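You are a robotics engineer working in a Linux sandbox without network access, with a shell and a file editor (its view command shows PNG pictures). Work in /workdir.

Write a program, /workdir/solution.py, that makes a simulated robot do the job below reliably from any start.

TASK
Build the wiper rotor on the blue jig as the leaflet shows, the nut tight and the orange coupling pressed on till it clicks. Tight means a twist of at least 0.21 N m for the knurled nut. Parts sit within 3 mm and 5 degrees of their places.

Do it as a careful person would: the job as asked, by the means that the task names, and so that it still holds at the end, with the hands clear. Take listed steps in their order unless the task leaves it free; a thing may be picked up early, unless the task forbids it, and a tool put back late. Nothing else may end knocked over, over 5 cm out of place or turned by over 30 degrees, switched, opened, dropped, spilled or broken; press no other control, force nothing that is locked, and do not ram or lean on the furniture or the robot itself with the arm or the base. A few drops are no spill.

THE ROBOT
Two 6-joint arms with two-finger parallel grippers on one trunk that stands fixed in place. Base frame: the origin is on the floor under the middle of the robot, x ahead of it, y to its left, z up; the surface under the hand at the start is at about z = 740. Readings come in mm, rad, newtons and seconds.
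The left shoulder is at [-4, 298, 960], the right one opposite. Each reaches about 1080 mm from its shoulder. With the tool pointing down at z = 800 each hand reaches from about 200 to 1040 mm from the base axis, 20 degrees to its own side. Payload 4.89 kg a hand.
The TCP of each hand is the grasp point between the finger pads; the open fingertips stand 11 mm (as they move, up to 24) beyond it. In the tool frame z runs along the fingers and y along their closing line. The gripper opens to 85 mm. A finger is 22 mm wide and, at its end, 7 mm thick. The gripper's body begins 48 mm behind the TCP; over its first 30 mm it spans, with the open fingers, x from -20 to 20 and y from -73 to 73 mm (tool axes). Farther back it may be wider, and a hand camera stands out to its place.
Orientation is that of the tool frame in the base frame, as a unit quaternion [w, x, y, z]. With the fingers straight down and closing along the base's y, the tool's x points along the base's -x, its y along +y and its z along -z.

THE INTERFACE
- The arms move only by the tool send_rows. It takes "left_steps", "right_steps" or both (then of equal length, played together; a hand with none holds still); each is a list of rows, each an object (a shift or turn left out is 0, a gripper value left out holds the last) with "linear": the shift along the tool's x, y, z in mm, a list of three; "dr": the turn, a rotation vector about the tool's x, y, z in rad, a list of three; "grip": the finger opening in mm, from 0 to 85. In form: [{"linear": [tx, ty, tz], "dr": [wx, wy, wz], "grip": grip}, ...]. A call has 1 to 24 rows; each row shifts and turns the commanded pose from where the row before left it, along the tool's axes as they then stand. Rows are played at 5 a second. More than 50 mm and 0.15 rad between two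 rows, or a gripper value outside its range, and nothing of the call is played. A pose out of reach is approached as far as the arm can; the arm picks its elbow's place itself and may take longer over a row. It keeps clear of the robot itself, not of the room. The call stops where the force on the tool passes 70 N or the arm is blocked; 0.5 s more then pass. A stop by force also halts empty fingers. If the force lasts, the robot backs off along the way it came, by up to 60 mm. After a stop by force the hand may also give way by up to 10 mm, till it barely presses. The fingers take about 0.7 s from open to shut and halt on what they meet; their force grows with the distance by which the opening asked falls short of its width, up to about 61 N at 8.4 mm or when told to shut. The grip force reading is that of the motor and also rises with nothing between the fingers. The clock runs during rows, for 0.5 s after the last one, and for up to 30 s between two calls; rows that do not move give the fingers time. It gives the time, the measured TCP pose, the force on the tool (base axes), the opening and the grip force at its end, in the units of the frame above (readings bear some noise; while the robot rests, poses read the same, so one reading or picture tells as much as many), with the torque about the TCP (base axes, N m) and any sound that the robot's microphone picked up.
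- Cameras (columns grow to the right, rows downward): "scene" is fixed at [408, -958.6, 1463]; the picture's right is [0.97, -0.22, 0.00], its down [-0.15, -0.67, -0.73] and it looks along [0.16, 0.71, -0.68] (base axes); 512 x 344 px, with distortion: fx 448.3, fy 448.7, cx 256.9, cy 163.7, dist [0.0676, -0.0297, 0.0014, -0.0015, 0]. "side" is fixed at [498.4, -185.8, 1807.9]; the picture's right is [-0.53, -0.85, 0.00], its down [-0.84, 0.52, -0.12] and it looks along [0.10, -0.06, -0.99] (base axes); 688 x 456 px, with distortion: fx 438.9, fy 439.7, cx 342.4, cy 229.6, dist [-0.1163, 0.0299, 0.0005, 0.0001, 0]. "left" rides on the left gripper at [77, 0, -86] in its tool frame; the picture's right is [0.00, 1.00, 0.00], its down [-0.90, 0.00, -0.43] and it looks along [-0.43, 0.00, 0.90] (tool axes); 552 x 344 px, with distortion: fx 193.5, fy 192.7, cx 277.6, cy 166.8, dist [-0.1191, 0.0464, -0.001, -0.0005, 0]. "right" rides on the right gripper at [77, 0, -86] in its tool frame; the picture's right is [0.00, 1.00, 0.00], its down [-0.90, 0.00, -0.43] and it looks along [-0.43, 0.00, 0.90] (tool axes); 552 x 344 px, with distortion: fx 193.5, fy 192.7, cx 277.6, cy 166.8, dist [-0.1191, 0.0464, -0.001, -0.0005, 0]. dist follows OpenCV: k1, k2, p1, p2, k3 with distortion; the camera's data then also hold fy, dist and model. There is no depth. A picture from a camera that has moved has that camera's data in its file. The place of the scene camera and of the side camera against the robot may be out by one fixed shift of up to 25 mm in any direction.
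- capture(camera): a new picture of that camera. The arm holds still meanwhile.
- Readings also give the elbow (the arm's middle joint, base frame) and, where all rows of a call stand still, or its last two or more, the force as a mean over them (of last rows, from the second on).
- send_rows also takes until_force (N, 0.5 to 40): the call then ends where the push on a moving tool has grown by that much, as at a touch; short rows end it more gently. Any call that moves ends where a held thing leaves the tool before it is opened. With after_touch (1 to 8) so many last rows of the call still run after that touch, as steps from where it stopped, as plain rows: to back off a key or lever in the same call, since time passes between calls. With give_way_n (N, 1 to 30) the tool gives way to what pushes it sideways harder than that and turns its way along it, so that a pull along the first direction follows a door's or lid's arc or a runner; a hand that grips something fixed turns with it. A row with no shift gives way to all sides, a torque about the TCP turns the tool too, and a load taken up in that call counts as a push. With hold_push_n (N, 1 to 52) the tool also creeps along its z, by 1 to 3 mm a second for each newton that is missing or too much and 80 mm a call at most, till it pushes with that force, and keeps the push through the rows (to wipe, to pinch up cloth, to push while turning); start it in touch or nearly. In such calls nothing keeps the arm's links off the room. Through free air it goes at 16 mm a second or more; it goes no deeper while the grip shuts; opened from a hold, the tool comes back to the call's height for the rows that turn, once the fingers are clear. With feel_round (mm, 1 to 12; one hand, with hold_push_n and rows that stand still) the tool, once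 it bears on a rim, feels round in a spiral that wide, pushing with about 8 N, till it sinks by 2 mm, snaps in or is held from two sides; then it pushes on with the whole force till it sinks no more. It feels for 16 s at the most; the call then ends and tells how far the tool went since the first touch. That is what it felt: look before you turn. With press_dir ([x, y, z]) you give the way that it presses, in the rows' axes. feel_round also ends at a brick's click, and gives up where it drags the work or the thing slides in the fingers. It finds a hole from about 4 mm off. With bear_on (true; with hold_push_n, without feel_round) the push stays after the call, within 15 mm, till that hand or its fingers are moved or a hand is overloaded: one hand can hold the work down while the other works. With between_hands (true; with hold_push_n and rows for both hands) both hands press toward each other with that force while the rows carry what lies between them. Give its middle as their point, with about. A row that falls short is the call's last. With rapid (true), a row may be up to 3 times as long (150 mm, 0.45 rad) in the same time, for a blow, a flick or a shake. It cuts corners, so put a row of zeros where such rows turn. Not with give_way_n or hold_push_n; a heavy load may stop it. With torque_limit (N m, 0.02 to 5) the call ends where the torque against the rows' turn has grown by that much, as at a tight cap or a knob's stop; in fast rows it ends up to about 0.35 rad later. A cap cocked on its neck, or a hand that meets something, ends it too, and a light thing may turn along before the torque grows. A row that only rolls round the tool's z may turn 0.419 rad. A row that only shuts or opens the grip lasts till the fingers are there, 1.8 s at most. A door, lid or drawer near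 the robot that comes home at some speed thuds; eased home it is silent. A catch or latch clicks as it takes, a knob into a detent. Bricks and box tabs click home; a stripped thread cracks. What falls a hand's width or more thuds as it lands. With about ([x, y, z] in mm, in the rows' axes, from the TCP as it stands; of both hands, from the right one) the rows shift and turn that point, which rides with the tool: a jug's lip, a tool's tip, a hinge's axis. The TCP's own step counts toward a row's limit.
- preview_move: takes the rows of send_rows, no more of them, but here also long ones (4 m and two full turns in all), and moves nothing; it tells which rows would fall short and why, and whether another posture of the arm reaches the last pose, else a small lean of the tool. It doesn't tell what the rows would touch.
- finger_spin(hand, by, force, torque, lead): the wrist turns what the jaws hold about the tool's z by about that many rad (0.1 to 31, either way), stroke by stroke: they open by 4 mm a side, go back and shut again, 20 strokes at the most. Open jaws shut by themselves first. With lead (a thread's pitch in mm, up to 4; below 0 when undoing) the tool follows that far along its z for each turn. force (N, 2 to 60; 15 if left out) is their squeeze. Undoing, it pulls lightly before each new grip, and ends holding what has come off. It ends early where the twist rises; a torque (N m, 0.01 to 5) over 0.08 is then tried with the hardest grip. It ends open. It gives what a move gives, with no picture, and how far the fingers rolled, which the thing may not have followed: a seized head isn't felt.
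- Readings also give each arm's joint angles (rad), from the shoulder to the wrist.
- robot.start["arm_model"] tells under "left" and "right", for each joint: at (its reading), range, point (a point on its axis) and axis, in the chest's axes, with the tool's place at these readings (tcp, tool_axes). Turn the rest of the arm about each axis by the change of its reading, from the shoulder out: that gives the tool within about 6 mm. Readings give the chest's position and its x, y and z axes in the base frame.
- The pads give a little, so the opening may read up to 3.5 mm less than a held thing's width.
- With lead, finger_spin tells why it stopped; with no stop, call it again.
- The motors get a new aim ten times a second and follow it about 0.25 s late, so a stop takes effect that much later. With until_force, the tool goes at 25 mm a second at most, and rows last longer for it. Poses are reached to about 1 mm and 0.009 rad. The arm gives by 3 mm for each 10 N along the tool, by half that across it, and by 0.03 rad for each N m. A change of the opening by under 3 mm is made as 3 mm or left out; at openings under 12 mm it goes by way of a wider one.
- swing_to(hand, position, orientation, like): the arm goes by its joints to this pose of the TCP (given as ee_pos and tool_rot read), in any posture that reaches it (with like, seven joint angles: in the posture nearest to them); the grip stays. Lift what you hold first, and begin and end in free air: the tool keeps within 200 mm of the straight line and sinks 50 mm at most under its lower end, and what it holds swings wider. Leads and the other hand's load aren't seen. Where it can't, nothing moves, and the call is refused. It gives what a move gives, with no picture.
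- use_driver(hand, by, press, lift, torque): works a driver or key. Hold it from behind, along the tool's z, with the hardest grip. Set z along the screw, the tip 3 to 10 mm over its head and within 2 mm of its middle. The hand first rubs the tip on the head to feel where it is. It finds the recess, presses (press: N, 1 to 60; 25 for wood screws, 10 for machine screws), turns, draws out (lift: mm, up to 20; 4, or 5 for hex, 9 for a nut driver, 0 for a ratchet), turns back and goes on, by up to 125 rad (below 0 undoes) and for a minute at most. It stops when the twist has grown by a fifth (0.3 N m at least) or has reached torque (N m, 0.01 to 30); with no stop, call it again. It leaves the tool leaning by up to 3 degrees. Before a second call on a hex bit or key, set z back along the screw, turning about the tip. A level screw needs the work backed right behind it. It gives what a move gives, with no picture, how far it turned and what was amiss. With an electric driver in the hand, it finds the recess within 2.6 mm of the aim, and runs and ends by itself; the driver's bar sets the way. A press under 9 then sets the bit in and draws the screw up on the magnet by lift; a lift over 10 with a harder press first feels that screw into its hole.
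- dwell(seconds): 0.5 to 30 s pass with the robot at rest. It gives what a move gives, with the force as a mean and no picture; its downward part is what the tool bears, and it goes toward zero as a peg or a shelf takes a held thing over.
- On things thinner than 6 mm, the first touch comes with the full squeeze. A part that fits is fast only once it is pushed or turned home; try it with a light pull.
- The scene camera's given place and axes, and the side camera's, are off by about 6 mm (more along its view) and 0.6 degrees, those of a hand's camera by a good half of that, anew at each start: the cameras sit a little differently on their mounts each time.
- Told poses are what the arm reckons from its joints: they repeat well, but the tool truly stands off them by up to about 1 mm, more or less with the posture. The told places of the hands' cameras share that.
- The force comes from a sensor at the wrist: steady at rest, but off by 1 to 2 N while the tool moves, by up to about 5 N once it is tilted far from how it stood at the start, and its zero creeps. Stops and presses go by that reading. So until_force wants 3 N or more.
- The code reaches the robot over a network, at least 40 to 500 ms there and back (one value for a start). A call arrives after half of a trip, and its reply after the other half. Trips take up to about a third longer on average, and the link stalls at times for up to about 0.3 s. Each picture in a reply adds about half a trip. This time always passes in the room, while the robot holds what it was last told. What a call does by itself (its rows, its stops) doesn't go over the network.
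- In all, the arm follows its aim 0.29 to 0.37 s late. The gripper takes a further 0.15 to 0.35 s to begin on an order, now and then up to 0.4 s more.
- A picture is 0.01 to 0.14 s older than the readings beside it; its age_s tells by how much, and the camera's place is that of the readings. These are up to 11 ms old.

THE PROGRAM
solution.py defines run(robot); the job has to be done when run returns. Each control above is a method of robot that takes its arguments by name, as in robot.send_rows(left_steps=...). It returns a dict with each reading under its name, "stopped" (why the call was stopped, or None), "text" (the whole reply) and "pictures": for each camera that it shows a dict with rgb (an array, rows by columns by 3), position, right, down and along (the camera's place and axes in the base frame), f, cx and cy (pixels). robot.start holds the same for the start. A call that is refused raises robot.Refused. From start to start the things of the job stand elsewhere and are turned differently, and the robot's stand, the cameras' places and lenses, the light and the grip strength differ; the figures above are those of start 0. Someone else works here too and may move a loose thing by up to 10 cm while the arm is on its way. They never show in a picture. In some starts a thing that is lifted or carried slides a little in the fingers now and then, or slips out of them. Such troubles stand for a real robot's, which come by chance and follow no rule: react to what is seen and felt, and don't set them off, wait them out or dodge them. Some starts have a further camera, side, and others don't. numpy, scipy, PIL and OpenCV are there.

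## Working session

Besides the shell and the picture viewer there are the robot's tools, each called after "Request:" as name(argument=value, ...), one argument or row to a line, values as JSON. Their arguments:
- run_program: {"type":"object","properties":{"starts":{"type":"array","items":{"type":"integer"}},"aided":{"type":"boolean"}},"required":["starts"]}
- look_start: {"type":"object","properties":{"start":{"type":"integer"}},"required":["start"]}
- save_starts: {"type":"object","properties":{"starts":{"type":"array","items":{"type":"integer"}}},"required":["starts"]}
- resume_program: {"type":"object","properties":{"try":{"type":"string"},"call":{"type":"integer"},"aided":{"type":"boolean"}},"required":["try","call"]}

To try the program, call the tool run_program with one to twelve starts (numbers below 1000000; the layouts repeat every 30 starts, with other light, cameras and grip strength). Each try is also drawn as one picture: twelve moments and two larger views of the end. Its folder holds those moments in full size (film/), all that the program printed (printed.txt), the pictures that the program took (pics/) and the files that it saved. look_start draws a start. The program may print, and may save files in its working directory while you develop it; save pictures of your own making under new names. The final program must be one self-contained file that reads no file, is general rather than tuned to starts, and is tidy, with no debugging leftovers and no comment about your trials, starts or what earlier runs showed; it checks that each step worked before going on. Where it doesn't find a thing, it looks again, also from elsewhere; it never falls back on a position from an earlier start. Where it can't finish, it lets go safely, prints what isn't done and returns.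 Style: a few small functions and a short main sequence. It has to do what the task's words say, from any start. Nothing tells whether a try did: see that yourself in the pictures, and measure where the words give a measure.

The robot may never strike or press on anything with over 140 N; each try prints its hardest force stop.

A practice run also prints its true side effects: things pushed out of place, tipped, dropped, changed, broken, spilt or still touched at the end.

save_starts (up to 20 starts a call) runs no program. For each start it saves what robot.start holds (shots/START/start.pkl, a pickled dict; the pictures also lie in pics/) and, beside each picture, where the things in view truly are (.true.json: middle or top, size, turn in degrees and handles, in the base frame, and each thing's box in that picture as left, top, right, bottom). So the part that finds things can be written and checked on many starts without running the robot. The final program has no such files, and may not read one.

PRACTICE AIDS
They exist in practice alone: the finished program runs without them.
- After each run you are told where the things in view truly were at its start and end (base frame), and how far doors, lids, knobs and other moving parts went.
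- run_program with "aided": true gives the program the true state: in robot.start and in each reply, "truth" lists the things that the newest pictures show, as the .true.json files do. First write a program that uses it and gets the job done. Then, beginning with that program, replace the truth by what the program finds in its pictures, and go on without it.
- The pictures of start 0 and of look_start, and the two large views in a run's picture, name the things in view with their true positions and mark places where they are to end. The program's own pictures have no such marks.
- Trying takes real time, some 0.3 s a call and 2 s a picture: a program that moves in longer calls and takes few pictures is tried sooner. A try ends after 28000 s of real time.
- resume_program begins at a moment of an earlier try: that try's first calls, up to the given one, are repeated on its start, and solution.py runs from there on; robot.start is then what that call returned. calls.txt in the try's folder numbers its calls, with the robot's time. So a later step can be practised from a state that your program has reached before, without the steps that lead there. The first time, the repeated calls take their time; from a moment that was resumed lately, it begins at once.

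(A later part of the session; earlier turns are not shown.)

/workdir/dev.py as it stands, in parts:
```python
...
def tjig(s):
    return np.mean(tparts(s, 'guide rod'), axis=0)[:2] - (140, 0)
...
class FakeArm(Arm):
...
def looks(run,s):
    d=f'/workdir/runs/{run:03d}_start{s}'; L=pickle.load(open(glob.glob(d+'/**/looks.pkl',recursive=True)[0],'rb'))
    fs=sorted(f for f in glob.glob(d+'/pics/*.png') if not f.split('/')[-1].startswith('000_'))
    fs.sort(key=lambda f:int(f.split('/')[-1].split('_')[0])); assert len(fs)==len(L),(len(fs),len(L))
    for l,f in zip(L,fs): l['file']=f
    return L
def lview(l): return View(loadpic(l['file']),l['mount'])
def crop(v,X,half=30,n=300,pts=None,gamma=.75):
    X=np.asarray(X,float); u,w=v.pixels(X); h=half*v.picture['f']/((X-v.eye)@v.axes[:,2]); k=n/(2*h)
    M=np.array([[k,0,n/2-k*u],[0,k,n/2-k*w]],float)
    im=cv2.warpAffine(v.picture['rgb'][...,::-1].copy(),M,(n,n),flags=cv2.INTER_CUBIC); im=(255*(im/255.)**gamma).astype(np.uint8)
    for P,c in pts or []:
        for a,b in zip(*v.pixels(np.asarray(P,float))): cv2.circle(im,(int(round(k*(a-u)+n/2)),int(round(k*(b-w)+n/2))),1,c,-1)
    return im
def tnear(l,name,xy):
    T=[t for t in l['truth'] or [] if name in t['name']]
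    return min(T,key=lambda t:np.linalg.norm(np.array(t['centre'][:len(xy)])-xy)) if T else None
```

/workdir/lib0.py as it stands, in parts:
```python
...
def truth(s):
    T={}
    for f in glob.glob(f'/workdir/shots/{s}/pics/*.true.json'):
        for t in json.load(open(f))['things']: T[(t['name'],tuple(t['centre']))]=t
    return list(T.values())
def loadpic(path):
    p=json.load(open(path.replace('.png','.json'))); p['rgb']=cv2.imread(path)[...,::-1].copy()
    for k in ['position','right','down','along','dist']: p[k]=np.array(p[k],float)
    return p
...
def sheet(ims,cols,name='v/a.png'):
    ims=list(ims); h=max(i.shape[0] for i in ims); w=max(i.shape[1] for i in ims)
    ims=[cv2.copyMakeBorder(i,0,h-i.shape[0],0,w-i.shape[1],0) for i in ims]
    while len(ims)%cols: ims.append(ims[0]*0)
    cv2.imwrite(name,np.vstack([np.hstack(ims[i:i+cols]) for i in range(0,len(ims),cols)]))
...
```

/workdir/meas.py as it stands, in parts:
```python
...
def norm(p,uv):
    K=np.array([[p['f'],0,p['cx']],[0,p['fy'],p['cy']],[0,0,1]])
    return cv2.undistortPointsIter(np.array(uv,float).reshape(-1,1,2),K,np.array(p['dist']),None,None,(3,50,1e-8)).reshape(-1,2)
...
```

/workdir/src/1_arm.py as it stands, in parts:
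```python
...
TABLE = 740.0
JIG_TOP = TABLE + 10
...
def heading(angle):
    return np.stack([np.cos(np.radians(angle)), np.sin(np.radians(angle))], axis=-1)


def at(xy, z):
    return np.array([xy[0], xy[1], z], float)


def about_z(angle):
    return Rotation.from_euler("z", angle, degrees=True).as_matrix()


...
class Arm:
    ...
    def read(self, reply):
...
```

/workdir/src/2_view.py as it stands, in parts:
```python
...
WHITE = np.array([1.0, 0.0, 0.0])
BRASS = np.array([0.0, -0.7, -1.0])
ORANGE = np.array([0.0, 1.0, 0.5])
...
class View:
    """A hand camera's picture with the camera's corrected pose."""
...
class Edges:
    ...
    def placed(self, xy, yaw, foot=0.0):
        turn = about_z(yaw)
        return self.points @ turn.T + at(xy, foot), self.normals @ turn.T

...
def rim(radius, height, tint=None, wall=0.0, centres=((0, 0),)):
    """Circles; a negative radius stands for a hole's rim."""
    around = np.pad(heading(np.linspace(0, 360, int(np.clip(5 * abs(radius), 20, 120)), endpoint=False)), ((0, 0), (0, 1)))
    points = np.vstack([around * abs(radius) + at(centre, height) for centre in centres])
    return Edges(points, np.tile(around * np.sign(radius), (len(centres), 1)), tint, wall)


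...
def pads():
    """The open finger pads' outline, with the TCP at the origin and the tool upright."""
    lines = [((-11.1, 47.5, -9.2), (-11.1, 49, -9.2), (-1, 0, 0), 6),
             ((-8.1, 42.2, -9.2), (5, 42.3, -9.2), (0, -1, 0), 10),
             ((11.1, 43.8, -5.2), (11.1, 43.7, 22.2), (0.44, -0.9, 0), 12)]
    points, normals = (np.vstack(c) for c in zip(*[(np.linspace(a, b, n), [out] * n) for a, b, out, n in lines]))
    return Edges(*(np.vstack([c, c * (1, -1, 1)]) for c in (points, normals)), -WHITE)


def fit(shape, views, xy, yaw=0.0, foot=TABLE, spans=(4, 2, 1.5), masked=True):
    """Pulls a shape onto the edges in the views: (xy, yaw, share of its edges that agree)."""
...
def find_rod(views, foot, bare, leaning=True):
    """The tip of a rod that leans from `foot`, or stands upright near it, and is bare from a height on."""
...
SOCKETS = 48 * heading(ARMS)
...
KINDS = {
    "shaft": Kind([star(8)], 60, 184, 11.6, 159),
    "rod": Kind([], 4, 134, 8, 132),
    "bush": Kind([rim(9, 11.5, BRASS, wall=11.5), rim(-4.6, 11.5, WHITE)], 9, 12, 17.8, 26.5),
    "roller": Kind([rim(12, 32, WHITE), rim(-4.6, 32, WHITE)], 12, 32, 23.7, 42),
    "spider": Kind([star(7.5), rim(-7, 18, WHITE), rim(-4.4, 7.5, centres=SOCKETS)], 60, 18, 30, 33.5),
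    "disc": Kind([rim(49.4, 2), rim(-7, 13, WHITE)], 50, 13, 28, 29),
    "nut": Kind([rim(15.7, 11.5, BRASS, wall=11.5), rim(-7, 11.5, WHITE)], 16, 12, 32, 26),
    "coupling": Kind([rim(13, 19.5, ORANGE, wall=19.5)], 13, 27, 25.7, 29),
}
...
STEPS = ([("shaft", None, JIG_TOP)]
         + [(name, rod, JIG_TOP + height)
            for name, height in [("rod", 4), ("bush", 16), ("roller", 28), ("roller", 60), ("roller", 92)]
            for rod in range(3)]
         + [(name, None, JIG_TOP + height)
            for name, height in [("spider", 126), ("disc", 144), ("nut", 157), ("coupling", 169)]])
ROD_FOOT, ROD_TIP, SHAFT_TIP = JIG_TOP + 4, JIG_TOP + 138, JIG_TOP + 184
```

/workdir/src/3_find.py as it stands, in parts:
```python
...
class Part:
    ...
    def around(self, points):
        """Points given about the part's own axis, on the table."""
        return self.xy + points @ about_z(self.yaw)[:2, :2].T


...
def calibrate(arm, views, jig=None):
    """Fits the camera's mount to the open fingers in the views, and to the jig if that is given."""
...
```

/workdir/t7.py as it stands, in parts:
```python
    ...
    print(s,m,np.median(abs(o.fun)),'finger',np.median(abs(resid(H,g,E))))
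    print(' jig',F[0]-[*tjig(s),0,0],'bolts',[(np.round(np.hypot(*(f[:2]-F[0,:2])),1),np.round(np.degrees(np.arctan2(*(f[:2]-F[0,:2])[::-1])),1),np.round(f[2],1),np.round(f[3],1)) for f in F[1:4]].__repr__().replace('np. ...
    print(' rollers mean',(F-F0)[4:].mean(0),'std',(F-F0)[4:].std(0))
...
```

View /workdir/v/a.png

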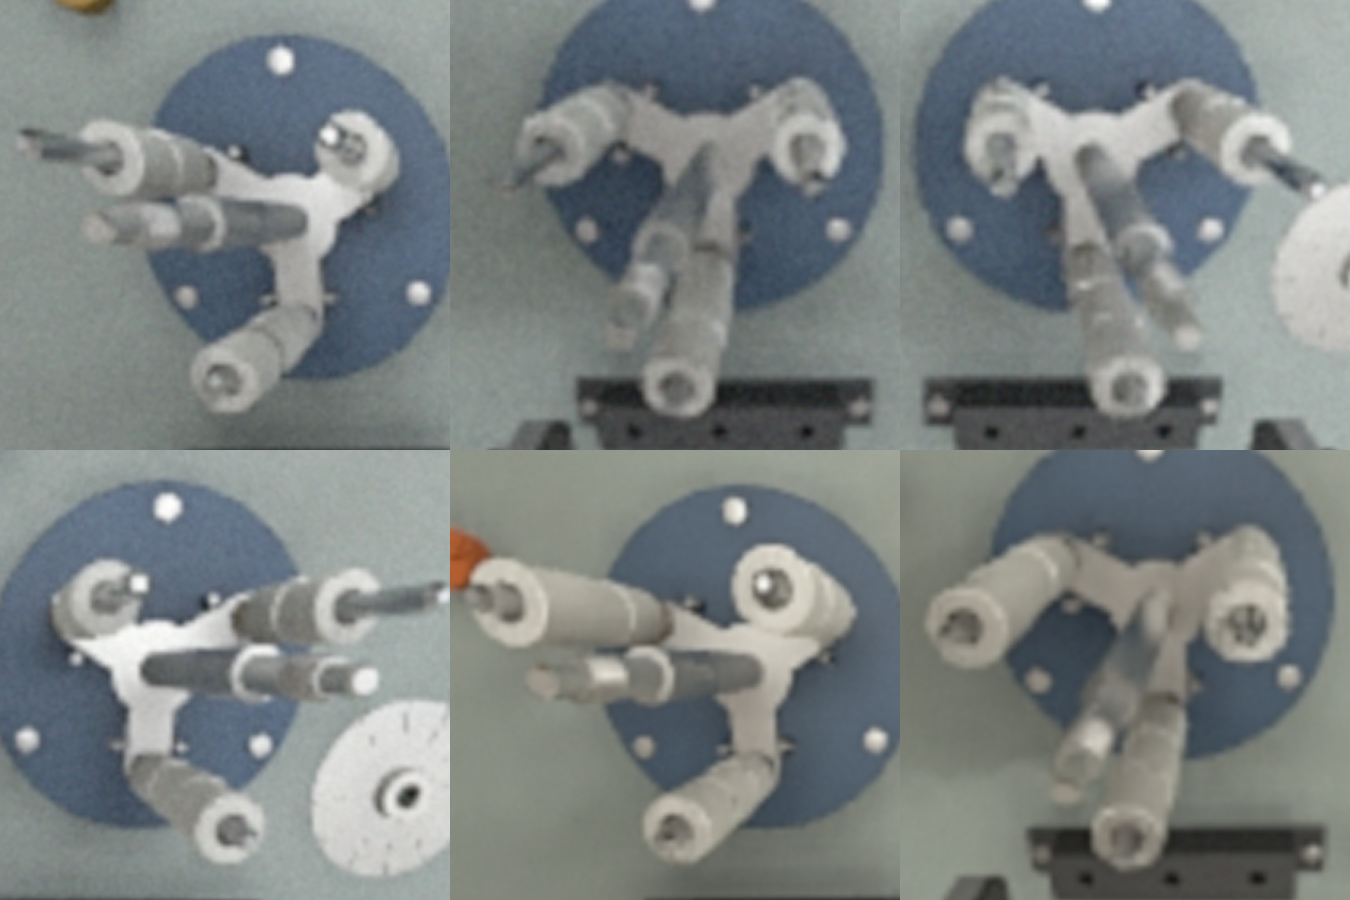

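```bash
cd /workdir && cat > t16.py <<'E'
from dev import *
# single view fits of standing rollers against the truth
rows=[]
for run,s in [(15,11),(16,0),(16,6),(16,9),(16,13),(16,26)]:
    L=looks(run,s); mount=[l['mount'] for l in L if l['side']=='right'][-1]
    for l in L:
        if l['side']!='right' or not l['tag'] or l['tag'][0] not in('survey','hover','lifted'): continue
        v=View(loadpic(l['file']),mount)
        for t in l['truth'] or []:
            if 'roller' in t['name'] and abs(t['centre'][2]-756)<1 and t['tilt']==0:
                c=np.array(t['centre'][:2],float); d=c-v.eye[:2]; h=v.eye[2]-772
                if np.hypot(*d)>0.9*h: continue
                out=[]
                for sh in (KINDS['roller'].shape,KINDS['roller'].shape[:1],KINDS['roller'].shape[1:]):
                    xy,_,share=fit(sh,[v],c); out.append(np.append(about_z(-l['yaw'])[:2,:2]@(xy-c),share))
                rows.append([s,l['yaw'],l['tilt'],h,*(about_z(-l['yaw'])[:2,:2]@d),*np.concatenate(out),l['width']])
R=np.array(rows); np.save('rollfit.npy',R); print(R.shape)
E
python3 t16.py; cat > t17.py <<'E'
import numpy as np
np.set_printoptions(suppress=True,precision=2,linewidth=170)
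R=np.load('rollfit.npy')
for col,name in ((6,'both'),(9,'outer'),(12,'bore')):
  print(name)
  for s in np.unique(R[:,0]):
    A=R[(R[:,0]==s)&(R[:,col+2]>0.5)&(R[:,2]==0)]
    n=len(A); dx,dy,h=A[:,4],A[:,5],A[:,3]; c,si=np.cos(np.radians(A[:,1])),np.sin(np.radians(A[:,1]))
    # tx,ty,dz,pitch,roll,spin
    X=np.column_stack([np.ones(n),0*h,dx/h,(h+dx*dx/h)*np.pi/180,dx*dy/h*np.pi/180,-dy*np.pi/180])
    Y=np.column_stack([0*h,np.ones(n),dy/h,dx*dy/h*np.pi/180,(h+dy*dy/h)*np.pi/180,dx*np.pi/180])
    M=np.vstack([X,Y]); e=np.concatenate([A[:,col],A[:,col+1]])
    p=np.linalg.lstsq(M,e,rcond=None)[0]
    near=A[A[:,3]<200]
    print(int(s),n,len(near),'tx ty dz pitch roll spin',p,'res',np.std(e-M@p).round(2),'near err',near[:,col:col+2].mean(0),'far',A[A[:,3]>200][:,col:col+2].mean(0))
E
python3 t17.py; grep mount runs/01[56]*/log.txt | cut -c1-150
```

```text
(636, 16)
both
0 59 24 tx ty dz pitch roll spin [-2.56  0.08 -1.33  0.51  0.11 -0.02] res 0.41 near err [-1.57  0.5 ] far [0.07 0.93]
6 26 0 tx ty dz pitch roll spin [-1.66 -1.11 -1.25  0.41  0.06  0.05] res 0.47 near err [nan nan] far [ 0.63 -0.5 ]
9 71 27 tx ty dz pitch roll spin [-2.16  0.44 -2.05  0.57  0.03 -0.05] res 0.55 near err [-1.12  0.5 ] far [0.5 1.3]
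11 72 21 tx ty dz pitch roll spin [-0.7   0.28 -2.84  0.18  0.02 -0.05] res 0.35 near err [-1.01  0.96] far [-0.08  0.62]
13 99 31 tx ty dz pitch roll spin [-2.49 -1.05 -1.31  0.39  0.3   0.07] res 0.46 near err [-1.76  0.14] far [-0.31  1.09]
26 73 0 tx ty dz pitch roll spin [-2.14  0.1  -1.92  0.48  0.16  0.09] res 0.4 near err [nan nan] far [0.52 1.29]
outer
0 60 24 tx ty dz pitch roll spin [-2.59  0.12 -1.31  0.52  0.1  -0.01] res 0.41 near err [-1.54  0.51] far [0.09 0.93]
6 27 0 tx ty dz pitch roll spin [-1.58 -0.93 -1.31  0.4   0.04  0.05] res 0.46 near err [nan nan] far [ 0.61 -0.48]
9 71 27 tx ty dz pitch roll spin [-2.15  0.45 -2.06  0.57  0.03 -0.05] res 0.54 near err [-1.11  0.5 ] far [0.49 1.3 ]
11 72 21 tx ty dz pitch roll spin [-0.62  0.23 -2.84  0.16  0.03 -0.05] res 0.34 near err [-1.    0.95] far [-0.09  0.62]
13 101 31 tx ty dz pitch roll spin [-2.46 -1.01 -1.31  0.39  0.29  0.06] res 0.45 near err [-1.76  0.14] far [-0.32  1.08]
26 73 0 tx ty dz pitch roll spin [-2.08  0.07 -1.96  0.47  0.16  0.09] res 0.38 near err [nan nan] far [0.51 1.28]
bore
0 39 23 tx ty dz pitch roll spin [-2.73  0.34 -1.76  0.58  0.01 -0.04] res 0.54 near err [-1.67  0.44] far [-0.27  1.42]
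6 10 0 tx ty dz pitch roll spin [-3.84 -0.76 -0.78  0.72  0.03  0.19] res 0.9 near err [nan nan] far [ 0.66 -0.25]
9 53 26 tx ty dz pitch roll spin [-1.73 -0.02 -2.14  0.37  0.13  0.08] res 0.56 near err [-1.34  0.46] far [0.17 1.85]
11 46 21 tx ty dz pitch roll spin [-0.68  0.1  -3.15  0.22  0.08 -0.09] res 0.57 near err [-1.1   0.99] far [0.41 1.24]
13 62 30 tx ty dz pitch roll spin [-2.56 -1.21 -1.45  0.38  0.34  0.1 ] res 0.61 near err [-1.89  0.15] far [-0.41  1.21]
26 30 0 tx ty dz pitch roll spin [-6.29 -0.15 -1.62  1.16  0.25  0.14] res 0.63 near err [nan nan] far [0.55 1.56]
runs/016_start0/log.txt:#15 mount [3.13, -2.46, -5.54, -0.4, 0.23, 0.16] 0.35 [724.56, -249.34, 0.04]
runs/016_start1/log.txt:#16 mount [3.88, -1.42, 0.67, -0.87, 0.31, 0.09] 0.34 [624.24, -199.45, 0.11]
runs/016_start13/log.txt:#16 mount [-0.34, -1.41, -2.17, 0.02, -0.11, 0.26] 0.34 [674.17, -199.38, 0.14]
runs/016_start26/log.txt:#16 mount [1.56, -2.75, 3.06, -0.6, 0.37, -0.14] 0.34 [824.03, -199.28, 0.06]
runs/016_start6/log.txt:#16 mount [-4.57, 1.02, 2.97, -0.18, 0.34, -0.3] 0.41 [825.82, -198.9, 0.03]
runs/016_start9/log.txt:#15 mount [-2.57, -0.78, -4.72, -0.62, 0.39, -0.06] 0.35 [674.76, -199.05, 0.02]/workdir/t17.py:15: RuntimeWarning: Mean of empty slice.
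  print(int(s),n,len(near),'tx ty dz pitch roll spin',p,'res',np.std(e-M@p).round(2),'near err',near[:,col:col+2].mean(0),'far',A[A[:,3]>200][:,col:col+2].mean(0))
numpy/_core/_methods.py:136: RuntimeWarning: invalid value encountered in divide
  ret = um.true_divide(
```

```bash
cd /workdir && python3 - <<'E'
s=open('src/2_view.py').read()
s=s.replace("""    lines = [((-11.1, 47.5, -9.2), (-11.1, 49, -9.2), (-1, 0, 0), 6),
             ((-8.1, 42.2, -9.2), (5, 42.3, -9.2), (0, -1, 0), 10),
             ((11.1, 43.8, -5.2), (11.1, 43.7, 22.2), (0.44, -0.9, 0), 12)]""","""    lines = [((-9, 47.5, -9.2), (-9, 49, -9.2), (-1, 0, 0), 6),
             ((-6, 42.2, -9.2), (7.1, 42.3, -9.2), (0, -1, 0), 10),
             ((13.2, 43.8, -5.2), (13.2, 43.7, 22.2), (0.44, -0.9, 0), 12)]""")
s=s.replace("rim(12, 32, WHITE), rim(-4.6, 32, WHITE)","rim(12, 30.5, WHITE), rim(-4.6, 30.5, WHITE)")
open('src/2_view.py','w').write(s)
E
cat >> dev.py <<'E'
def recal(run,s):
    """looks of a run with the mount calibrated by the present code"""
    L=looks(run,s); R=[l for l in L if l['side']=='right']; n=[i for i,l in enumerate(R) if l['tag']]; n=n[0] if n else len(R)
    arm=FakeArm(); V=[View(loadpic(l['file']),arm.mount) for l in R[n-6:n]]
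    arm.seats=[l['axes'].T@np.column_stack([v.told_eye-l['pos'],v.told_axes]) for l,v in zip(R[n-6:n],V)]
    jig=Part('jig',tjig(s)+(3,-5)); calibrate(arm,V,jig)
    for l in R: l['mount']=arm.mount
    return R,jig
def note(*a): pass
E
sed -i 's/L=looks(run,s); mount=\[l\[.mount.\] for l in L if l\[.side.\]==.right.\]\[-1\]/L,jig=recal(run,s); mount=L[0]["mount"]; print(s,mount,jig.xy-tjig(s))/' t16.py; python3 t16.py; python3 t17.py 2>/dev/null | head -7
```

```text
11 [ 1.22 -0.35 -3.05 -0.17  0.6   0.13] [0.01 0.42]
0 [ 3.16  0.12 -5.22  0.    0.22  0.14] [-0.38  0.64]
6 [-4.71  3.59  3.39  0.23  0.36 -0.28] [0.86 1.11]
9 [-2.51  1.86 -4.33 -0.2   0.38 -0.07] [-0.21  0.95]
13 [-0.35  1.   -1.86  0.4  -0.11  0.27] [-0.8   0.63]
26 [ 1.54 -0.28  3.41 -0.2   0.38 -0.15] [-0.93  0.71]
(643, 16)
both
0 61 25 tx ty dz pitch roll spin [-0.21  0.06  1.03  0.13  0.11  0.01] res 0.42 near err [0.44 0.35] far [0.66 0.58]
6 25 0 tx ty dz pitch roll spin [ 1.03 -1.39  0.96 -0.03  0.12  0.06] res 0.45 near err [nan nan] far [ 1.04 -0.69]
9 72 28 tx ty dz pitch roll spin [ 0.33  0.47  0.23  0.16  0.02 -0.05] res 0.55 near err [0.94 0.44] far [1.09 0.5 ]
11 71 21 tx ty dz pitch roll spin [ 0.62  0.24  0.31 -0.03  0.03 -0.05] res 0.34 near err [0.63 0.3 ] far [0.43 0.35]
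13 101 31 tx ty dz pitch roll spin [-0.21 -1.07  0.9   0.02  0.31  0.06] res 0.46 near err [ 0.08 -0.38] far [0.01 0.7 ]
26 73 0 tx ty dz pitch roll spin [0.28 0.05 0.34 0.08 0.17 0.09] res 0.4 near err [nan nan] far [0.85 1.18]
```

```bash
cd /workdir && python3 - <<'E'
s=open('src/2_view.py').read()
s=s.replace("""    lines = [((-9, 47.5, -9.2), (-9, 49, -9.2), (-1, 0, 0), 6),
             ((-6, 42.2, -9.2), (7.1, 42.3, -9.2), (0, -1, 0), 10),
             ((13.2, 43.8, -5.2), (13.2, 43.7, 22.2), (0.44, -0.9, 0), 12)]""","""    lines = [((-9.2, 47.5, -9.2), (-9.2, 49, -9.2), (-1, 0, 0), 6),
             ((-6.2, 42.2, -9.2), (6.9, 42.3, -9.2), (0, -1, 0), 10),
             ((13, 43.8, -5.2), (13, 43.7, 22.2), (0.44, -0.9, 0), 12)]""")
s=s.replace("rim(12, 30.5, WHITE), rim(-4.6, 30.5, WHITE)","rim(12, 31, WHITE), rim(-4.6, 31, WHITE)")
open('src/2_view.py','w').write(s)
E
cat > t18.py <<'E'
from dev import *
ims=[]; D=[]
for run,s in [(15,11),(16,0),(16,6),(16,9),(16,13),(16,26)]:
    L,jig=recal(run,s); SV=[lview(l) for l in L if not l['tag'] or l['tag'][0]=='survey'][:13]
    seen=set()
    for l in L:
        if l['tag'] and l['tag'][0]=='hover' and l['tag'][1] not in('rod','roller'):
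            _,name,xy,yaw=l['tag']; v=lview(l); D.append((s,name,xy,yaw,l,v,SV))
pickle.dump(D,open('/tmp/hov.pkl','wb'),) if 0 else None
for s,name,xy,yaw,l,v,SV in sorted(D,key=lambda d:d[1]):
    sh=KINDS[name].shape
    ref,ry,rs=fit(sh,near(SV,xy,6),xy,yaw)
    t=tnear(l,name,xy); 
    if name=='bush': tr=np.array(t['centre'][:2])
    elif name=='shaft': tr=np.array(t['centre'][:2])-12*heading(t['turn']+90) if 'turn' in t else ref
    else: tr=ref
    R=about_z(-l['yaw'])[:2,:2]
    a=fit(sh,[v],xy,yaw)
    print(s,name,'tilt',round(l['tilt']),'survey-true',ref-tr,round(rs,2),'hover',R@(a[0]-tr),round(a[2],2),'parts',[(R@(b[0]-tr),round(b[2],2)) for b in [fit([e],[v],xy,yaw) for e in sh]] if len(sh)>1 else '')
    if len(ims)<24 and name in('bush','nut','disc','coupling') and (name!='bush' or len(ims)<8):
        pts=[(e.placed(a[0],a[1],TABLE)[0],(0,0,255)) for e in sh]
        ims.append(crop(v,at(xy,TABLE+8),KINDS[name].radius*1.3+6,230,pts))
sheet(ims,6)
E
python3 t18.py | sed 's/array//g; s/np.float64//g'
```

```text
11 bush tilt 0 survey-true [-0.94  0.26] 0.34 hover [-0.95  0.13] 0.59 parts [(([1.72, 1.01]), (0.44)), (([-0.83,  0.12]), (1.0))]
11 bush tilt 0 survey-true [0.78 2.7 ] 0.27 hover [-1.08 -0.06] 0.56 parts [(([ 0.93, -1.09]), (0.4)), (([-0.76, -0.04]), (1.0))]
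11 bush tilt 0 survey-true [ 0.61 -0.01] 0.33 hover [-0.33  0.36] 0.62 parts [(([2.62, 0.03]), (0.4)), (([0.05, 0.17]), (1.0))]
0 bush tilt 0 survey-true [ 0.32 -0.35] 0.38 hover [0.56 0.13] 0.69 parts [(([-2.28, -3.09]), (0.29)), (([0.79, 0.16]), (1.0))]
0 bush tilt 0 survey-true [ 2.13 -1.77] 0.29 hover [-0.42  0.72] 0.62 parts [(([1.65, 1.96]), (0.38)), (([-0.01,  0.73]), (0.83))]
0 bush tilt 0 survey-true [-2.71 -0.78] 0.22 hover [ 0.45 -0.27] 0.47 parts [(([ 1.25, -0.21]), (0.49)), (([0.1 , 0.21]), (0.65))]
6 bush tilt 18 survey-true [1.77 1.1 ] 0.39 hover [ 0.98 -0.26] 0.51 parts [(([3.67, 1.16]), (0.36)), (([ 1.01, -0.01]), (0.52))]
9 bush tilt 18 survey-true [0.01 0.9 ] 0.44 hover [-0.42  0.15] 0.47 parts [(([-0.15,  0.44]), (0.51)), (([-0.74,  0.01]), (0.52))]
9 bush tilt 0 survey-true [0.06 1.36] 0.39 hover [2.37 0.7 ] 0.52 parts [(([3.35, 0.42]), (0.67)), (([1.33, 0.39]), (0.87))]
9 bush tilt 0 survey-true [-2.24 -0.05] 0.0 hover [-0.3   0.61] 0.44 parts [(([-4.29, -1.06]), (0.27)), (([0.33, 2.  ]), (0.3))]
9 bush tilt 0 survey-true [-0.09  1.15] 0.31 hover [-1.14  0.39] 0.6 parts [(([2.03, 0.27]), (0.47)), (([-1.12,  0.58]), (0.96))]
13 bush tilt 18 survey-true [-0.65  0.15] 0.47 hover [-2.45 -0.67] 0.51 parts [(([-2.12, -1.03]), (0.4)), (([-2.47, -0.64]), (0.65))]
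13 bush tilt 0 survey-true [-0.01  1.21] 0.0 hover [-1.28  0.7 ] 0.5 parts [(([1.2, 0.2]), (0.47)), (([-1.14,  0.99]), (0.65))]
13 bush tilt 0 survey-true [ 0.6  -1.09] 0.25 hover [-1.65  0.1 ] 0.56 parts [(([-1.59,  0.03]), (0.51)), (([-1.06,  0.46]), (0.83))]
13 bush tilt 0 survey-true [-0.37 -1.71] 0.22 hover [-1.75 -0.93] 0.59 parts [(([ 1.78, -0.41]), (0.4)), (([-1.83, -0.92]), (0.7))]
26 bush tilt 18 survey-true [-0.93  1.27] 0.54 hover [-1.1   0.82] 0.46 parts [(([-1.02,  0.58]), (0.47)), (([-1.32,  1.03]), (0.48))]
26 bush tilt 18 survey-true [0.09 3.29] 0.55 hover [-1.41 -0.22] 0.5 parts [(([-1. , -0.2]), (0.53)), (([-1.96,  0.02]), (0.48))]
11 coupling tilt 0 survey-true [0. 0.] 0.62 hover [0.85 0.35] 0.88 parts 
0 coupling tilt 0 survey-true [0. 0.] 0.67 hover [2.11 0.3 ] 0.9 parts 
9 coupling tilt 0 survey-true [0. 0.] 0.54 hover [ 0.4  -0.61] 0.8 parts 
13 coupling tilt 0 survey-true [0. 0.] 0.61 hover [1.22 0.09] 0.77 parts 
11 disc tilt 0 survey-true [0. 0.] 0.65 hover [0.32 0.26] 0.83 parts [(([0.25, 0.29]), (0.94)), (([ 0.93, -0.21]), (0.63))]
0 disc tilt 0 survey-true [0. 0.] 0.54 hover [ 0.06 -0.06] 0.58 parts [(([0.04, 0.02]), (0.75)), (([ 1.26, -0.48]), (0.54))]
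0 disc tilt 18 survey-true [0. 0.] 0.07 hover [-1.04 -2.15] 0.31 parts [(([-0.96, -2.16]), (0.38)), (([-1.37, -0.68]), 0.0)]
0 disc tilt 18 survey-true [0. 0.] 0.07 hover [-0.74 -1.83] 0.25 parts [(([ 0.56, -1.86]), (0.4)), (([-1.37, -0.68]), 0.0)]
0 disc tilt 18 survey-true [0. 0.] 0.07 hover [-0.61 -1.91] 0.27 parts [(([ 0.54, -1.64]), (0.34)), (([-2.89, -0.6 ]), 0.0)]
6 disc tilt 18 survey-true [0. 0.] 0.41 hover [ 0.36 -0.35] 0.42 parts [(([ 0.1 , -1.15]), (0.5)), (([ 1.81, -0.91]), (0.63))]
9 disc tilt 0 survey-true [0. 0.] 0.54 hover [ 0.46 -0.44] 0.61 parts [(([ 0.55, -0.4 ]), (0.79)), (([-1.  , -0.85]), (0.49))]
13 disc tilt 18 survey-true [0. 0.] 0.37 hover [ 2.44 -1.6 ] 0.13 parts [(([ 2.51, -1.57]), (0.17)), (([0.36, 0.09]), 0.0)]
13 disc tilt 10 survey-true [0. 0.] 0.03 hover [-1.3   0.59] 0.66 parts [(([-1.31,  0.6 ]), (0.8)), (([ 0.06, -0.05]), (0.54))]
11 nut tilt 0 survey-true [0. 0.] 0.43 hover [-0.52 -0.14] 0.63 parts [(([-0.74,  0.07]), (0.63)), (([-0.22, -0.41]), (0.74))]
6 nut tilt 0 survey-true [0. 0.] 0.5 hover [ 2.83 -0.62] 0.68 parts [(([ 2.96, -0.91]), (0.88)), (([ 1.63, -0.11]), (0.78))]
9 nut tilt 0 survey-true [0. 0.] 0.44 hover [0.8  0.43] 0.47 parts [(([0.83, 0.46]), (0.54)), (([ 2.23, -0.04]), (0.46))]
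11 shaft tilt 0 survey-true [0. 0.] 0.42 hover [-0.38 -0.04] 0.72 parts 
0 shaft tilt 0 survey-true [0. 0.] 0.51 hover [-0.03  0.07] 0.74 parts 
6 shaft tilt 0 survey-true [0. 0.] 0.46 hover [-1.16  0.41] 0.63 parts 
9 shaft tilt 0 survey-true [0. 0.] 0.56 hover [-0.01  0.24] 0.63 parts 
13 shaft tilt 0 survey-true [0. 0.] 0.56 hover [0.46 0.48] 0.71 parts 
11 spider tilt 0 survey-true [0. 0.] 0.47 hover [-0.01  0.43] 0.81 parts [(([-0.05,  0.48]), (0.98)), (([1.04, 0.46]), (0.46)), (([0.05, 0.4 ]), (0.75))]
0 spider tilt 0 survey-true [0. 0.] 0.48 hover [0.86 0.01] 0.84 parts [(([ 0.81, -0.03]), (0.94)), (([ 1.99, -0.74]), (0.57)), (([0.81, 0.21]), (0.98))]
9 spider tilt 0 survey-true [0. 0.] 0.37 hover [ 0.15 -0.49] 0.69 parts [(([ 0.27, -0.43]), (0.91)), (([ 2.25, -0.67]), (0.49)), (([ 0.46, -1.09]), (0.53))]
13 spider tilt 0 survey-true [0. 0.] 0.42 hover [ 0.53 -0.88] 0.77 parts [(([ 0.52, -0.9 ]), (0.98)), (([-1.24, -0.3 ]), (0.43)), (([ 0.65, -0.93]), (0.8))]
26 spider tilt 10 survey-true [0. 0.] 0.49 hover [ 0.88 -0.25] 0.78 parts [(([ 0.79, -0.25]), (0.91)), (([-1.42, -0.43]), (0.43)), (([ 0.93, -0.32]), (0.93))]
```

View /workdir/v/a.png

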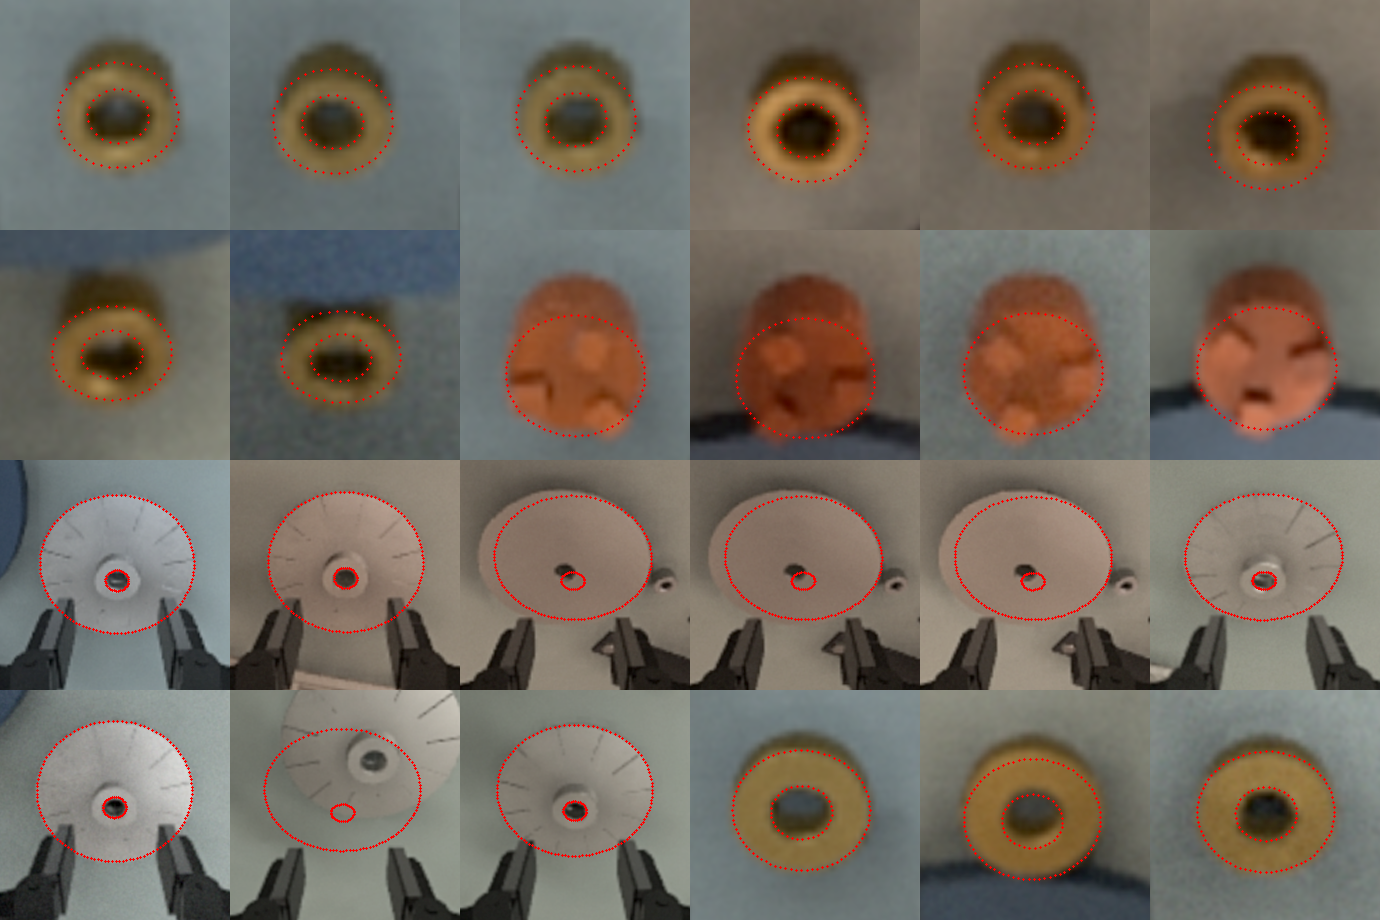

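```bash
cd /workdir && cat > t19.py <<'E'
from dev import *
import itertools
D=[]
for run,s in [(15,11),(16,0),(16,6),(16,9),(16,13),(16,26)]:
    L,jig=recal(run,s)
    for l in L:
        if l['tag'] and l['tag'][0] in('hover','lifted'):
            v=lview(l)
            for t in l['truth']:
                c=np.array(t['centre'],float)
                if 'bush' in t['name'] and c[2]<747 and np.linalg.norm(c[:2]-v.eye[:2])<1.15*(v.eye[2]-750) and (c[:2]-v.eye[:2])@heading(l['yaw'])>-30: D.append((l,v,c[:2]))
print(len(D))
def ev(sh,spans=(4,2,1.5)):
    E=[];S=[]
    for l,v,c in D:
        xy,_,sh_=fit(sh,[v],c+(1.5,-1),spans=spans); d=c-v.eye[:2]; d/=np.linalg.norm(d); e=xy-c; E.append((e@d,e[1]*d[0]-e[0]*d[1])); S.append(sh_)
    E=np.array(E); return E.mean(0),E.std(0),np.abs(E).max(0),np.round(np.mean(S),2),np.round(np.min(S),2)
for r in (7.6,8,8.4,9):
  for h,w in ((11.5,11.5),(11,9),(10.5,8),(10.5,6)):
    print('outer',r,h,w,*ev([rim(r,h,BRASS,wall=w)]))
for r in (4.2,4.6,5):
  print('bore',r,*ev([rim(-r,10.5,WHITE)]))
for r in (8.4,9):
  print('outer white',r,*ev([rim(r,11,WHITE)]), *ev([rim(r,11)]))
E
python3 t19.py
```

```text
93
outer 7.6 11.5 11.5 [0.48 0.16] [0.93 0.87] [2.72 2.1 ] 0.6 0.0
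outer 7.6 11 9 [0.13 0.11] [1.06 0.9 ] [3.22 2.31] 0.52 0.0
outer 7.6 10.5 8 [-0.06  0.11] [1.19 0.91] [3.65 2.39] 0.48 0.0
outer 7.6 10.5 6 [-0.87  0.12] [1.49 0.89] [4.18 2.42] 0.5 0.0
outer 8 11.5 11.5 [0.52 0.13] [0.98 0.93] [2.86 2.25] 0.59 0.0
outer 8 11 9 [0.3  0.26] [0.91 0.8 ] [2.62 1.79] 0.61 0.0
outer 8 10.5 8 [0.31 0.25] [1.   0.79] [2.99 1.79] 0.57 0.0
outer 8 10.5 6 [-0.36  0.22] [1.25 0.8 ] [3.81 1.85] 0.53 0.0
outer 8.4 11.5 11.5 [0.69 0.21] [1.21 1.  ] [3.78 3.23] 0.53 0.0
outer 8.4 11 9 [0.27 0.22] [0.88 0.89] [2.62 2.55] 0.63 0.0
outer 8.4 10.5 8 [0.4  0.28] [0.84 0.82] [2.45 2.1 ] 0.63 0.0
outer 8.4 10.5 6 [-0.02  0.28] [0.95 0.77] [3.12 1.79] 0.6 0.0
outer 9 11.5 11.5 [0.82 0.21] [1.81 1.26] [4.49 3.5 ] 0.39 0.0
outer 9 11 9 [0.42 0.26] [1.28 1.09] [4.46 2.9 ] 0.47 0.0
outer 9 10.5 8 [0.35 0.25] [0.93 1.07] [3.16 3.05] 0.52 0.0
outer 9 10.5 6 [-0.03  0.39] [0.88 0.88] [2.53 2.32] 0.58 0.0
bore 4.2 [0.38 0.32] [0.92 0.8 ] [2.49 2.02] 0.7 0.0
bore 4.6 [0.47 0.34] [1.05 0.83] [3.64 2.43] 0.66 0.0
bore 5 [0.55 0.34] [1.2  0.92] [3.97 2.7 ] 0.51 0.0
outer white 8.4 [-0.13  0.29] [1.  0.9] [2.4  1.85] 0.4 0.0 [-0.27  0.46] [2.22 1.67] [4.78 5.41] 0.47 0.0
outer white 9 [0.18 0.21] [0.95 1.06] [2.39 2.47] 0.37 0.0 [-0.32  0.38] [1.78 1.28] [5.31 4.91] 0.61 0.0
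```

```bash
cd /workdir && python3 - <<'E'
s=open('t19.py').read()
s=s[:s.index('for r in (7.6')]
s+='''
for sh in ([rim(8.4,10.5,BRASS,wall=8),rim(-4.2,10.5,WHITE)],[rim(8.4,10.5,BRASS,wall=7),rim(-4.2,10.5,WHITE)],[rim(8.3,11,BRASS,wall=8),rim(-4.2,11,WHITE)]):
    print(*ev(sh))
sh=[rim(8.4,10.5,BRASS,wall=7.5),rim(-4.2,10.5,WHITE)]
for l,v,c in D:
    if l['tag'][0]=='hover' and l['tag'][1]=='bush' and np.linalg.norm(l['tag'][2]-c)<8:
        xy,_,s=fit(sh,[v],l['tag'][2]); print(about_z(-l['yaw'])[:2,:2]@(xy-c),round(s,2),round(l['tilt']))
'''
open('t19b.py','w').write(s)
E
python3 t19b.py; python3 -c "
from dev import *
from collections import Counter
for s in (0,6,9,11,13,26): print(s,[(t['name'],t['centre']) for t in truth(s) if not any(k in t['name'] for k in ('roller','rod','bush'))])"
```

```text
93
[0.41 0.32] [0.83 0.76] [2.37 1.79] 0.65 0.0
[0.29 0.31] [0.84 0.76] [2.53 1.79] 0.64 0.0
[0.15 0.32] [0.85 0.75] [2.08 1.79] 0.65 0.0
[-0.04  0.29] 0.97 0
[-0.04 -0.  ] 0.95 0
[0.7  0.53] 0.94 0
[ 1.37 -0.03] 0.94 0
[0.6  0.53] 0.94 0
[-0.17  0.38] 0.89 0
[ 2.43 -0.08] 0.7 18
[1.69 0.22] 0.51 18
[1.25 0.22] 0.84 0
[0.81 0.3 ] 0.78 0
[-0.2   0.32] 0.86 0
[-0.48 -0.62] 0.75 18
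[-0.36  0.27] 0.94 0
[-0.38  0.07] 1.0 0
[-0.57 -0.79] 0.97 0
[0.82 0.57] 0.62 18
[ 1.02 -0.05] 0.75 18
0 [('rotor shaft', [556.0, -111.0, 832.0])]
6 [('rotor shaft', [644.0, -103.0, 832.0])]
9 [('rotor shaft', [567.0, -50.0, 832.0])]
11 [('rotor shaft', [405.0, 12.0, 832.0])]
13 [('rotor shaft', [425.0, -97.0, 832.0])]
26 [('rotor shaft', [671.0, -45.0, 832.0])]
```

```bash
cd /workdir && python3 - <<'E'
s=open('src/2_view.py').read()
s=s.replace("[rim(9, 11.5, BRASS, wall=11.5), rim(-4.6, 11.5, WHITE)]","[rim(8.4, 11, BRASS, wall=8), rim(-4.2, 11, WHITE)]")
s=s.replace("[rim(15.7, 11.5, BRASS, wall=11.5), rim(-7, 11.5, WHITE)]","[rim(15.2, 11, BRASS, wall=8), rim(-6.6, 11, WHITE)]")
s=s.replace("[rim(13, 19.5, ORANGE, wall=19.5)]","[rim(12.7, 19.5, ORANGE, wall=17.5)]")
open('src/2_view.py','w').write(s)
E
python3 t18.py | sed 's/array//g; s/np.float64//g' | grep -E "nut|coupl|bush" | cut -c1-150
cat > t15.py <<'E'
from dev import *
def sets():
    out=[]
    for run,s in [(16,0),(16,9),(16,13),(16,6)]:
        L,J=recal(run,s); I=[l for l in L if l['tag'] and l['tag'][0]=='inspect']
        for i in range(len(I)//4):
            G=I[4*i:4*i+4]; V=[lview(l) for l in G]; rods=[]
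            for k in range(min(i,3)):
                t=tnear(G[-1],'guide rod',at(tjig(s)+SOCKETS[k],821))
                lean=2*(np.array(t['centre'][:2])-tjig(s)-SOCKETS[k])
                top=max([JIG_TOP+16]+[z+KINDS[n].height for n,r,z in STEPS[:i+1] if r==k and n!='rod'])
                rods.append(dict(k=k,lean=lean,top=top,seat=J.around(SOCKETS[k]),tilt=t['tilt']))
            out.append(dict(s=s,i=i,V=V,J=J,rods=rods))
    return out
E
cat > t20.py <<'E'
from t15 import *
S=sets(); res={}
ring=KINDS['roller'].shape
for d in S:
    if d['i']>15: continue
    for r in d['rods']:
        f=find_rod(d['V'],at(r['seat'],ROD_FOOT),min(r['top']+3,ROD_TIP-12)); e=[f.xy-r['seat']-r['lean']]
        if r['top']>800:
            for sh in (ring[:1],ring):
                xy,_,share=fit(sh,d['V'],r['seat'],0,r['top']-32,(6,3,1.5))
                e.append((xy-r['seat'])*134/(r['top']-ROD_FOOT)-r['lean'])
        res.setdefault(r['top'],[]).append(np.concatenate(e))
for k,v in res.items():
    v=np.array(v); print(k,len(v),'mean',v.mean(0),'std',v.std(0),'max',abs(v).max(0))
print('verdicts')
for a,b in zip(S,S[1:]):
    if a['s']!=b['s']: continue
    name,rod,foot=STEPS[b['i']]; J=b['J']; seat=J.xy if rod is None else J.around(SOCKETS[rod]); o=[]
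    for d in (b,a):
        if name=='rod': o.append(find_rod(d['V'],at(seat,ROD_FOOT),769).score)
        else:
            xy,yaw,share=fit(KINDS[name].shape,d['V'],seat,J.yaw,foot); o+= [share,np.linalg.norm(xy-seat)]
    print(b['s'],name,rod,foot,np.array(o),end=' | ' if rod in(0,1) else '\n')
E
python3 t20.py
```

```text
11 bush tilt 0 survey-true [-0.35  0.08] 0.58 hover [-0.25  0.25] 0.92 parts [(([-0.11,  0.32]), (0.98)), (([-0.62,  0.24]), (0.9))]
11 bush tilt 0 survey-true [-0.5   0.37] 0.5 hover [-0.34  0.03] 0.97 parts [(([-0.35,  0.07]), (0.98)), (([-0.39, -0.01]), (0.95))]
11 bush tilt 0 survey-true [0.66 0.28] 0.54 hover [0.47 0.54] 0.94 parts [(([0.56, 0.63]), (0.95)), (([0.36, 0.2 ]), (0.9))]
0 bush tilt 0 survey-true [-0.35  0.29] 0.54 hover [ 1.22 -0.  ] 0.92 parts [(([-3.11, -2.13]), (0.29)), (([0.89, 0.11]), (1.0))]
0 bush tilt 0 survey-true [0.13 0.05] 0.43 hover [0.35 0.53] 0.95 parts [(([0.43, 0.47]), (0.95)), (([0.19, 0.61]), (0.95))]
0 bush tilt 0 survey-true [-1.41  0.37] 0.43 hover [-0.4   0.35] 0.87 parts [(([-0.34,  0.37]), (0.83)), (([-0.6 ,  0.43]), (0.86))]
6 bush tilt 18 survey-true [1.06 0.37] 0.48 hover [ 2.03 -0.14] 0.71 parts [(([ 1.99, -0.29]), (0.79)), (([2.05, 0.06]), (0.67))]
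9 bush tilt 18 survey-true [0.21 0.5 ] 0.53 hover [1.42 0.26] 0.52 parts [(([1.44, 0.34]), (0.6)), (([0.29, 0.13]), (0.71))]
9 bush tilt 0 survey-true [0.21 0.87] 0.54 hover [1.11 0.25] 0.86 parts [(([1.21, 0.22]), (0.78)), (([1.04, 0.25]), (0.94))]
9 bush tilt 0 survey-true [-2.24 -0.05] 0.0 hover [0.63 0.36] 0.81 parts [(([0.47, 0.2 ]), (0.81)), (([1.26, 0.52]), (0.9))]
9 bush tilt 0 survey-true [-0.38  0.83] 0.42 hover [-0.45  0.26] 0.89 parts [(([-0.17,  0.21]), (0.9)), (([-0.77,  0.48]), (0.95))]
13 bush tilt 18 survey-true [-1.41  0.11] 0.55 hover [-1.04 -0.61] 0.67 parts [(([ 1.4 , -0.37]), (0.52)), (([-1.37, -0.57]), (0.86))]
13 bush tilt 0 survey-true [-0.01  1.21] 0.0 hover [-0.63  0.24] 0.92 parts [(([-0.69,  0.15]), (0.93)), (([-0.43,  0.6 ]), (1.0))]
13 bush tilt 0 survey-true [-1.12  0.27] 0.52 hover [-0.57  0.06] 0.98 parts [(([-0.43,  0.02]), (1.0)), (([-0.89,  0.19]), (1.0))]
13 bush tilt 0 survey-true [-0.79 -0.46] 0.49 hover [-0.77 -0.8 ] 0.97 parts [(([-0.59, -0.76]), (0.98)), (([-1.2, -0.7]), (0.95))]
26 bush tilt 18 survey-true [-1.29  0.74] 0.6 hover [0.33 0.64] 0.62 parts [(([2.75, 0.98]), (0.52)), (([0.69, 0.47]), (0.71))]
26 bush tilt 18 survey-true [-0.28  2.74] 0.6 hover [0.52 0.  ] 0.65 parts [(([ 0.44, -0.11]), (0.6)), (([-0.28,  0.29]), (0.62))]
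11 coupling tilt 0 survey-true [0. 0.] 0.76 hover [ 0.45 -0.  ] 0.65 parts 
0 coupling tilt 0 survey-true [0. 0.] 0.74 hover [0.69 0.38] 0.9 parts 
9 coupling tilt 0 survey-true [0. 0.] 0.66 hover [ 1.23 -0.66] 0.7 parts 
13 coupling tilt 0 survey-true [0. 0.] 0.62 hover [-0.06 -0.16] 0.51 parts 
11 nut tilt 0 survey-true [0. 0.] 0.69 hover [ 0.3  -0.61] 0.91 parts [(([ 0.31, -0.49]), (0.97)), (([ 0.26, -0.82]), (0.85))]
6 nut tilt 0 survey-true [0. 0.] 0.67 hover [ 1.67 -0.75] 0.93 parts [(([ 1.68, -0.89]), (0.94)), (([ 1.81, -0.39]), (0.85))]
9 nut tilt 0 survey-true [0. 0.] 0.74 hover [ 0.76 -0.45] 0.75 parts [(([ 0.71, -0.42]), (0.8)), (([ 1.11, -0.7 ]), (0.48))]
766.0 28 mean [ 0.57 -1.14] std [0.78 0.96] max [2.   3.74]
778.0 27 mean [ 0.52 -1.1 ] std [0.74 0.72] max [2.  2.8]
810.0 27 mean [ 0.7  -1.5  -0.03 -0.48 -0.15 -0.38] std [0.71 0.86 1.07 1.44 1.16 1.49] max [2.2  3.   1.98 3.43 2.24 3.34]
842.0 27 mean [ 1.01 -0.47  0.62 -0.93  0.59 -0.9 ] std [1.38 3.23 0.76 1.11 0.73 1.09] max [ 5.8  11.46  2.06  2.29  1.98  2.32]
874.0 18 mean [ 0.68 -0.64  1.   -0.43  1.03 -0.3 ] std [2.07 1.83 1.47 2.7  1.69 3.29] max [ 6.    6.94  4.65 10.5   6.03 13.1 ]
verdicts
0 rod 0 754.0 [0.65 0.41] | 0 rod 1 754.0 [0.72 0.42] | 0 rod 2 754.0 [0.67 0.41]
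0 bush 0 766.0 [0.49 0.55 0.14 3.18] | 0 bush 1 766.0 [0.58 1.55 0.18 0.41] | 0 bush 2 766.0 [0.53 0.18 0.17 1.77]
0 roller 0 778.0 [0.63 1.16 0.17 1.8 ] | 0 roller 1 778.0 [0.58 0.43 0.19 1.04] | 0 roller 2 778.0 [0.45 1.48 0.16 0.25]
0 roller 0 810.0 [0.58 1.36 0.17 1.68] | 0 roller 1 810.0 [0.64 2.58 0.21 0.44] | 0 roller 2 810.0 [0.55 0.85 0.13 1.48]
0 roller 0 842.0 [0.65 1.11 0.24 3.21] | 0 roller 1 842.0 [0.64 1.03 0.15 0.99] | 0 roller 2 842.0 [0.66 2.29 0.16 1.53]
0 spider None 876.0 [0.72 1.19 0.29 1.75]
9 rod 0 754.0 [0.61 0.38] | 9 rod 1 754.0 [0.69 0.4 ] | 9 rod 2 754.0 [0.66 0.46]
9 bush 0 766.0 [0.49 0.97 0.15 1.36] | 9 bush 1 766.0 [0.57 1.2  0.2  1.91] | 9 bush 2 766.0 [0.58 0.37 0.17 0.73]
9 roller 0 778.0 [0.56 0.76 0.23 2.72] | 9 roller 1 778.0 [0.63 1.48 0.15 1.73] | 9 roller 2 778.0 [0.47 0.52 0.18 0.7 ]
9 roller 0 810.0 [0.47 1.84 0.17 2.01] | 9 roller 1 810.0 [0.59 2.79 0.14 0.9 ] | 9 roller 2 810.0 [0.4  1.08 0.16 1.69]
9 roller 0 842.0 [0.65 2.23 0.2  3.45] | 9 roller 1 842.0 [0.67 1.46 0.2  1.92] | 9 roller 2 842.0 [0.15 1.57 0.14 0.52]
9 spider None 876.0 [0.73 1.43 0.29 0.93]
9 disc None 894.0 [0.56 1.7  0.28 0.53]
9 nut None 907.0 [0.62 0.5  0.12 2.58]
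13 rod 0 754.0 [0.62 0.33] | 13 rod 1 754.0 [0.69 0.41] | 13 rod 2 754.0 [0.65 0.4 ]
13 bush 0 766.0 [0.53 1.   0.12 1.53] | 13 bush 1 766.0 [0.49 0.59 0.15 1.83] | 13 bush 2 766.0 [0.56 0.86 0.17 2.97]
13 roller 0 778.0 [0.55 0.3  0.13 1.46] | 13 roller 1 778.0 [0.57 0.6  0.16 0.77] | 13 roller 2 778.0 [0.42 0.81 0.18 1.  ]
13 roller 0 810.0 [0.63 2.34 0.12 2.12] | 13 roller 1 810.0 [0.56 1.9  0.19 1.9 ] | 13 roller 2 810.0 [0.53 2.26 0.1  1.11]
13 roller 0 842.0 [0.72 1.94 0.13 1.58] | 13 roller 1 842.0 [0.65 1.4  0.14 1.63] | 13 roller 2 842.0 [0.56 1.69 0.12 2.4 ]
6 rod 0 754.0 [0.55 0.33] | 
```

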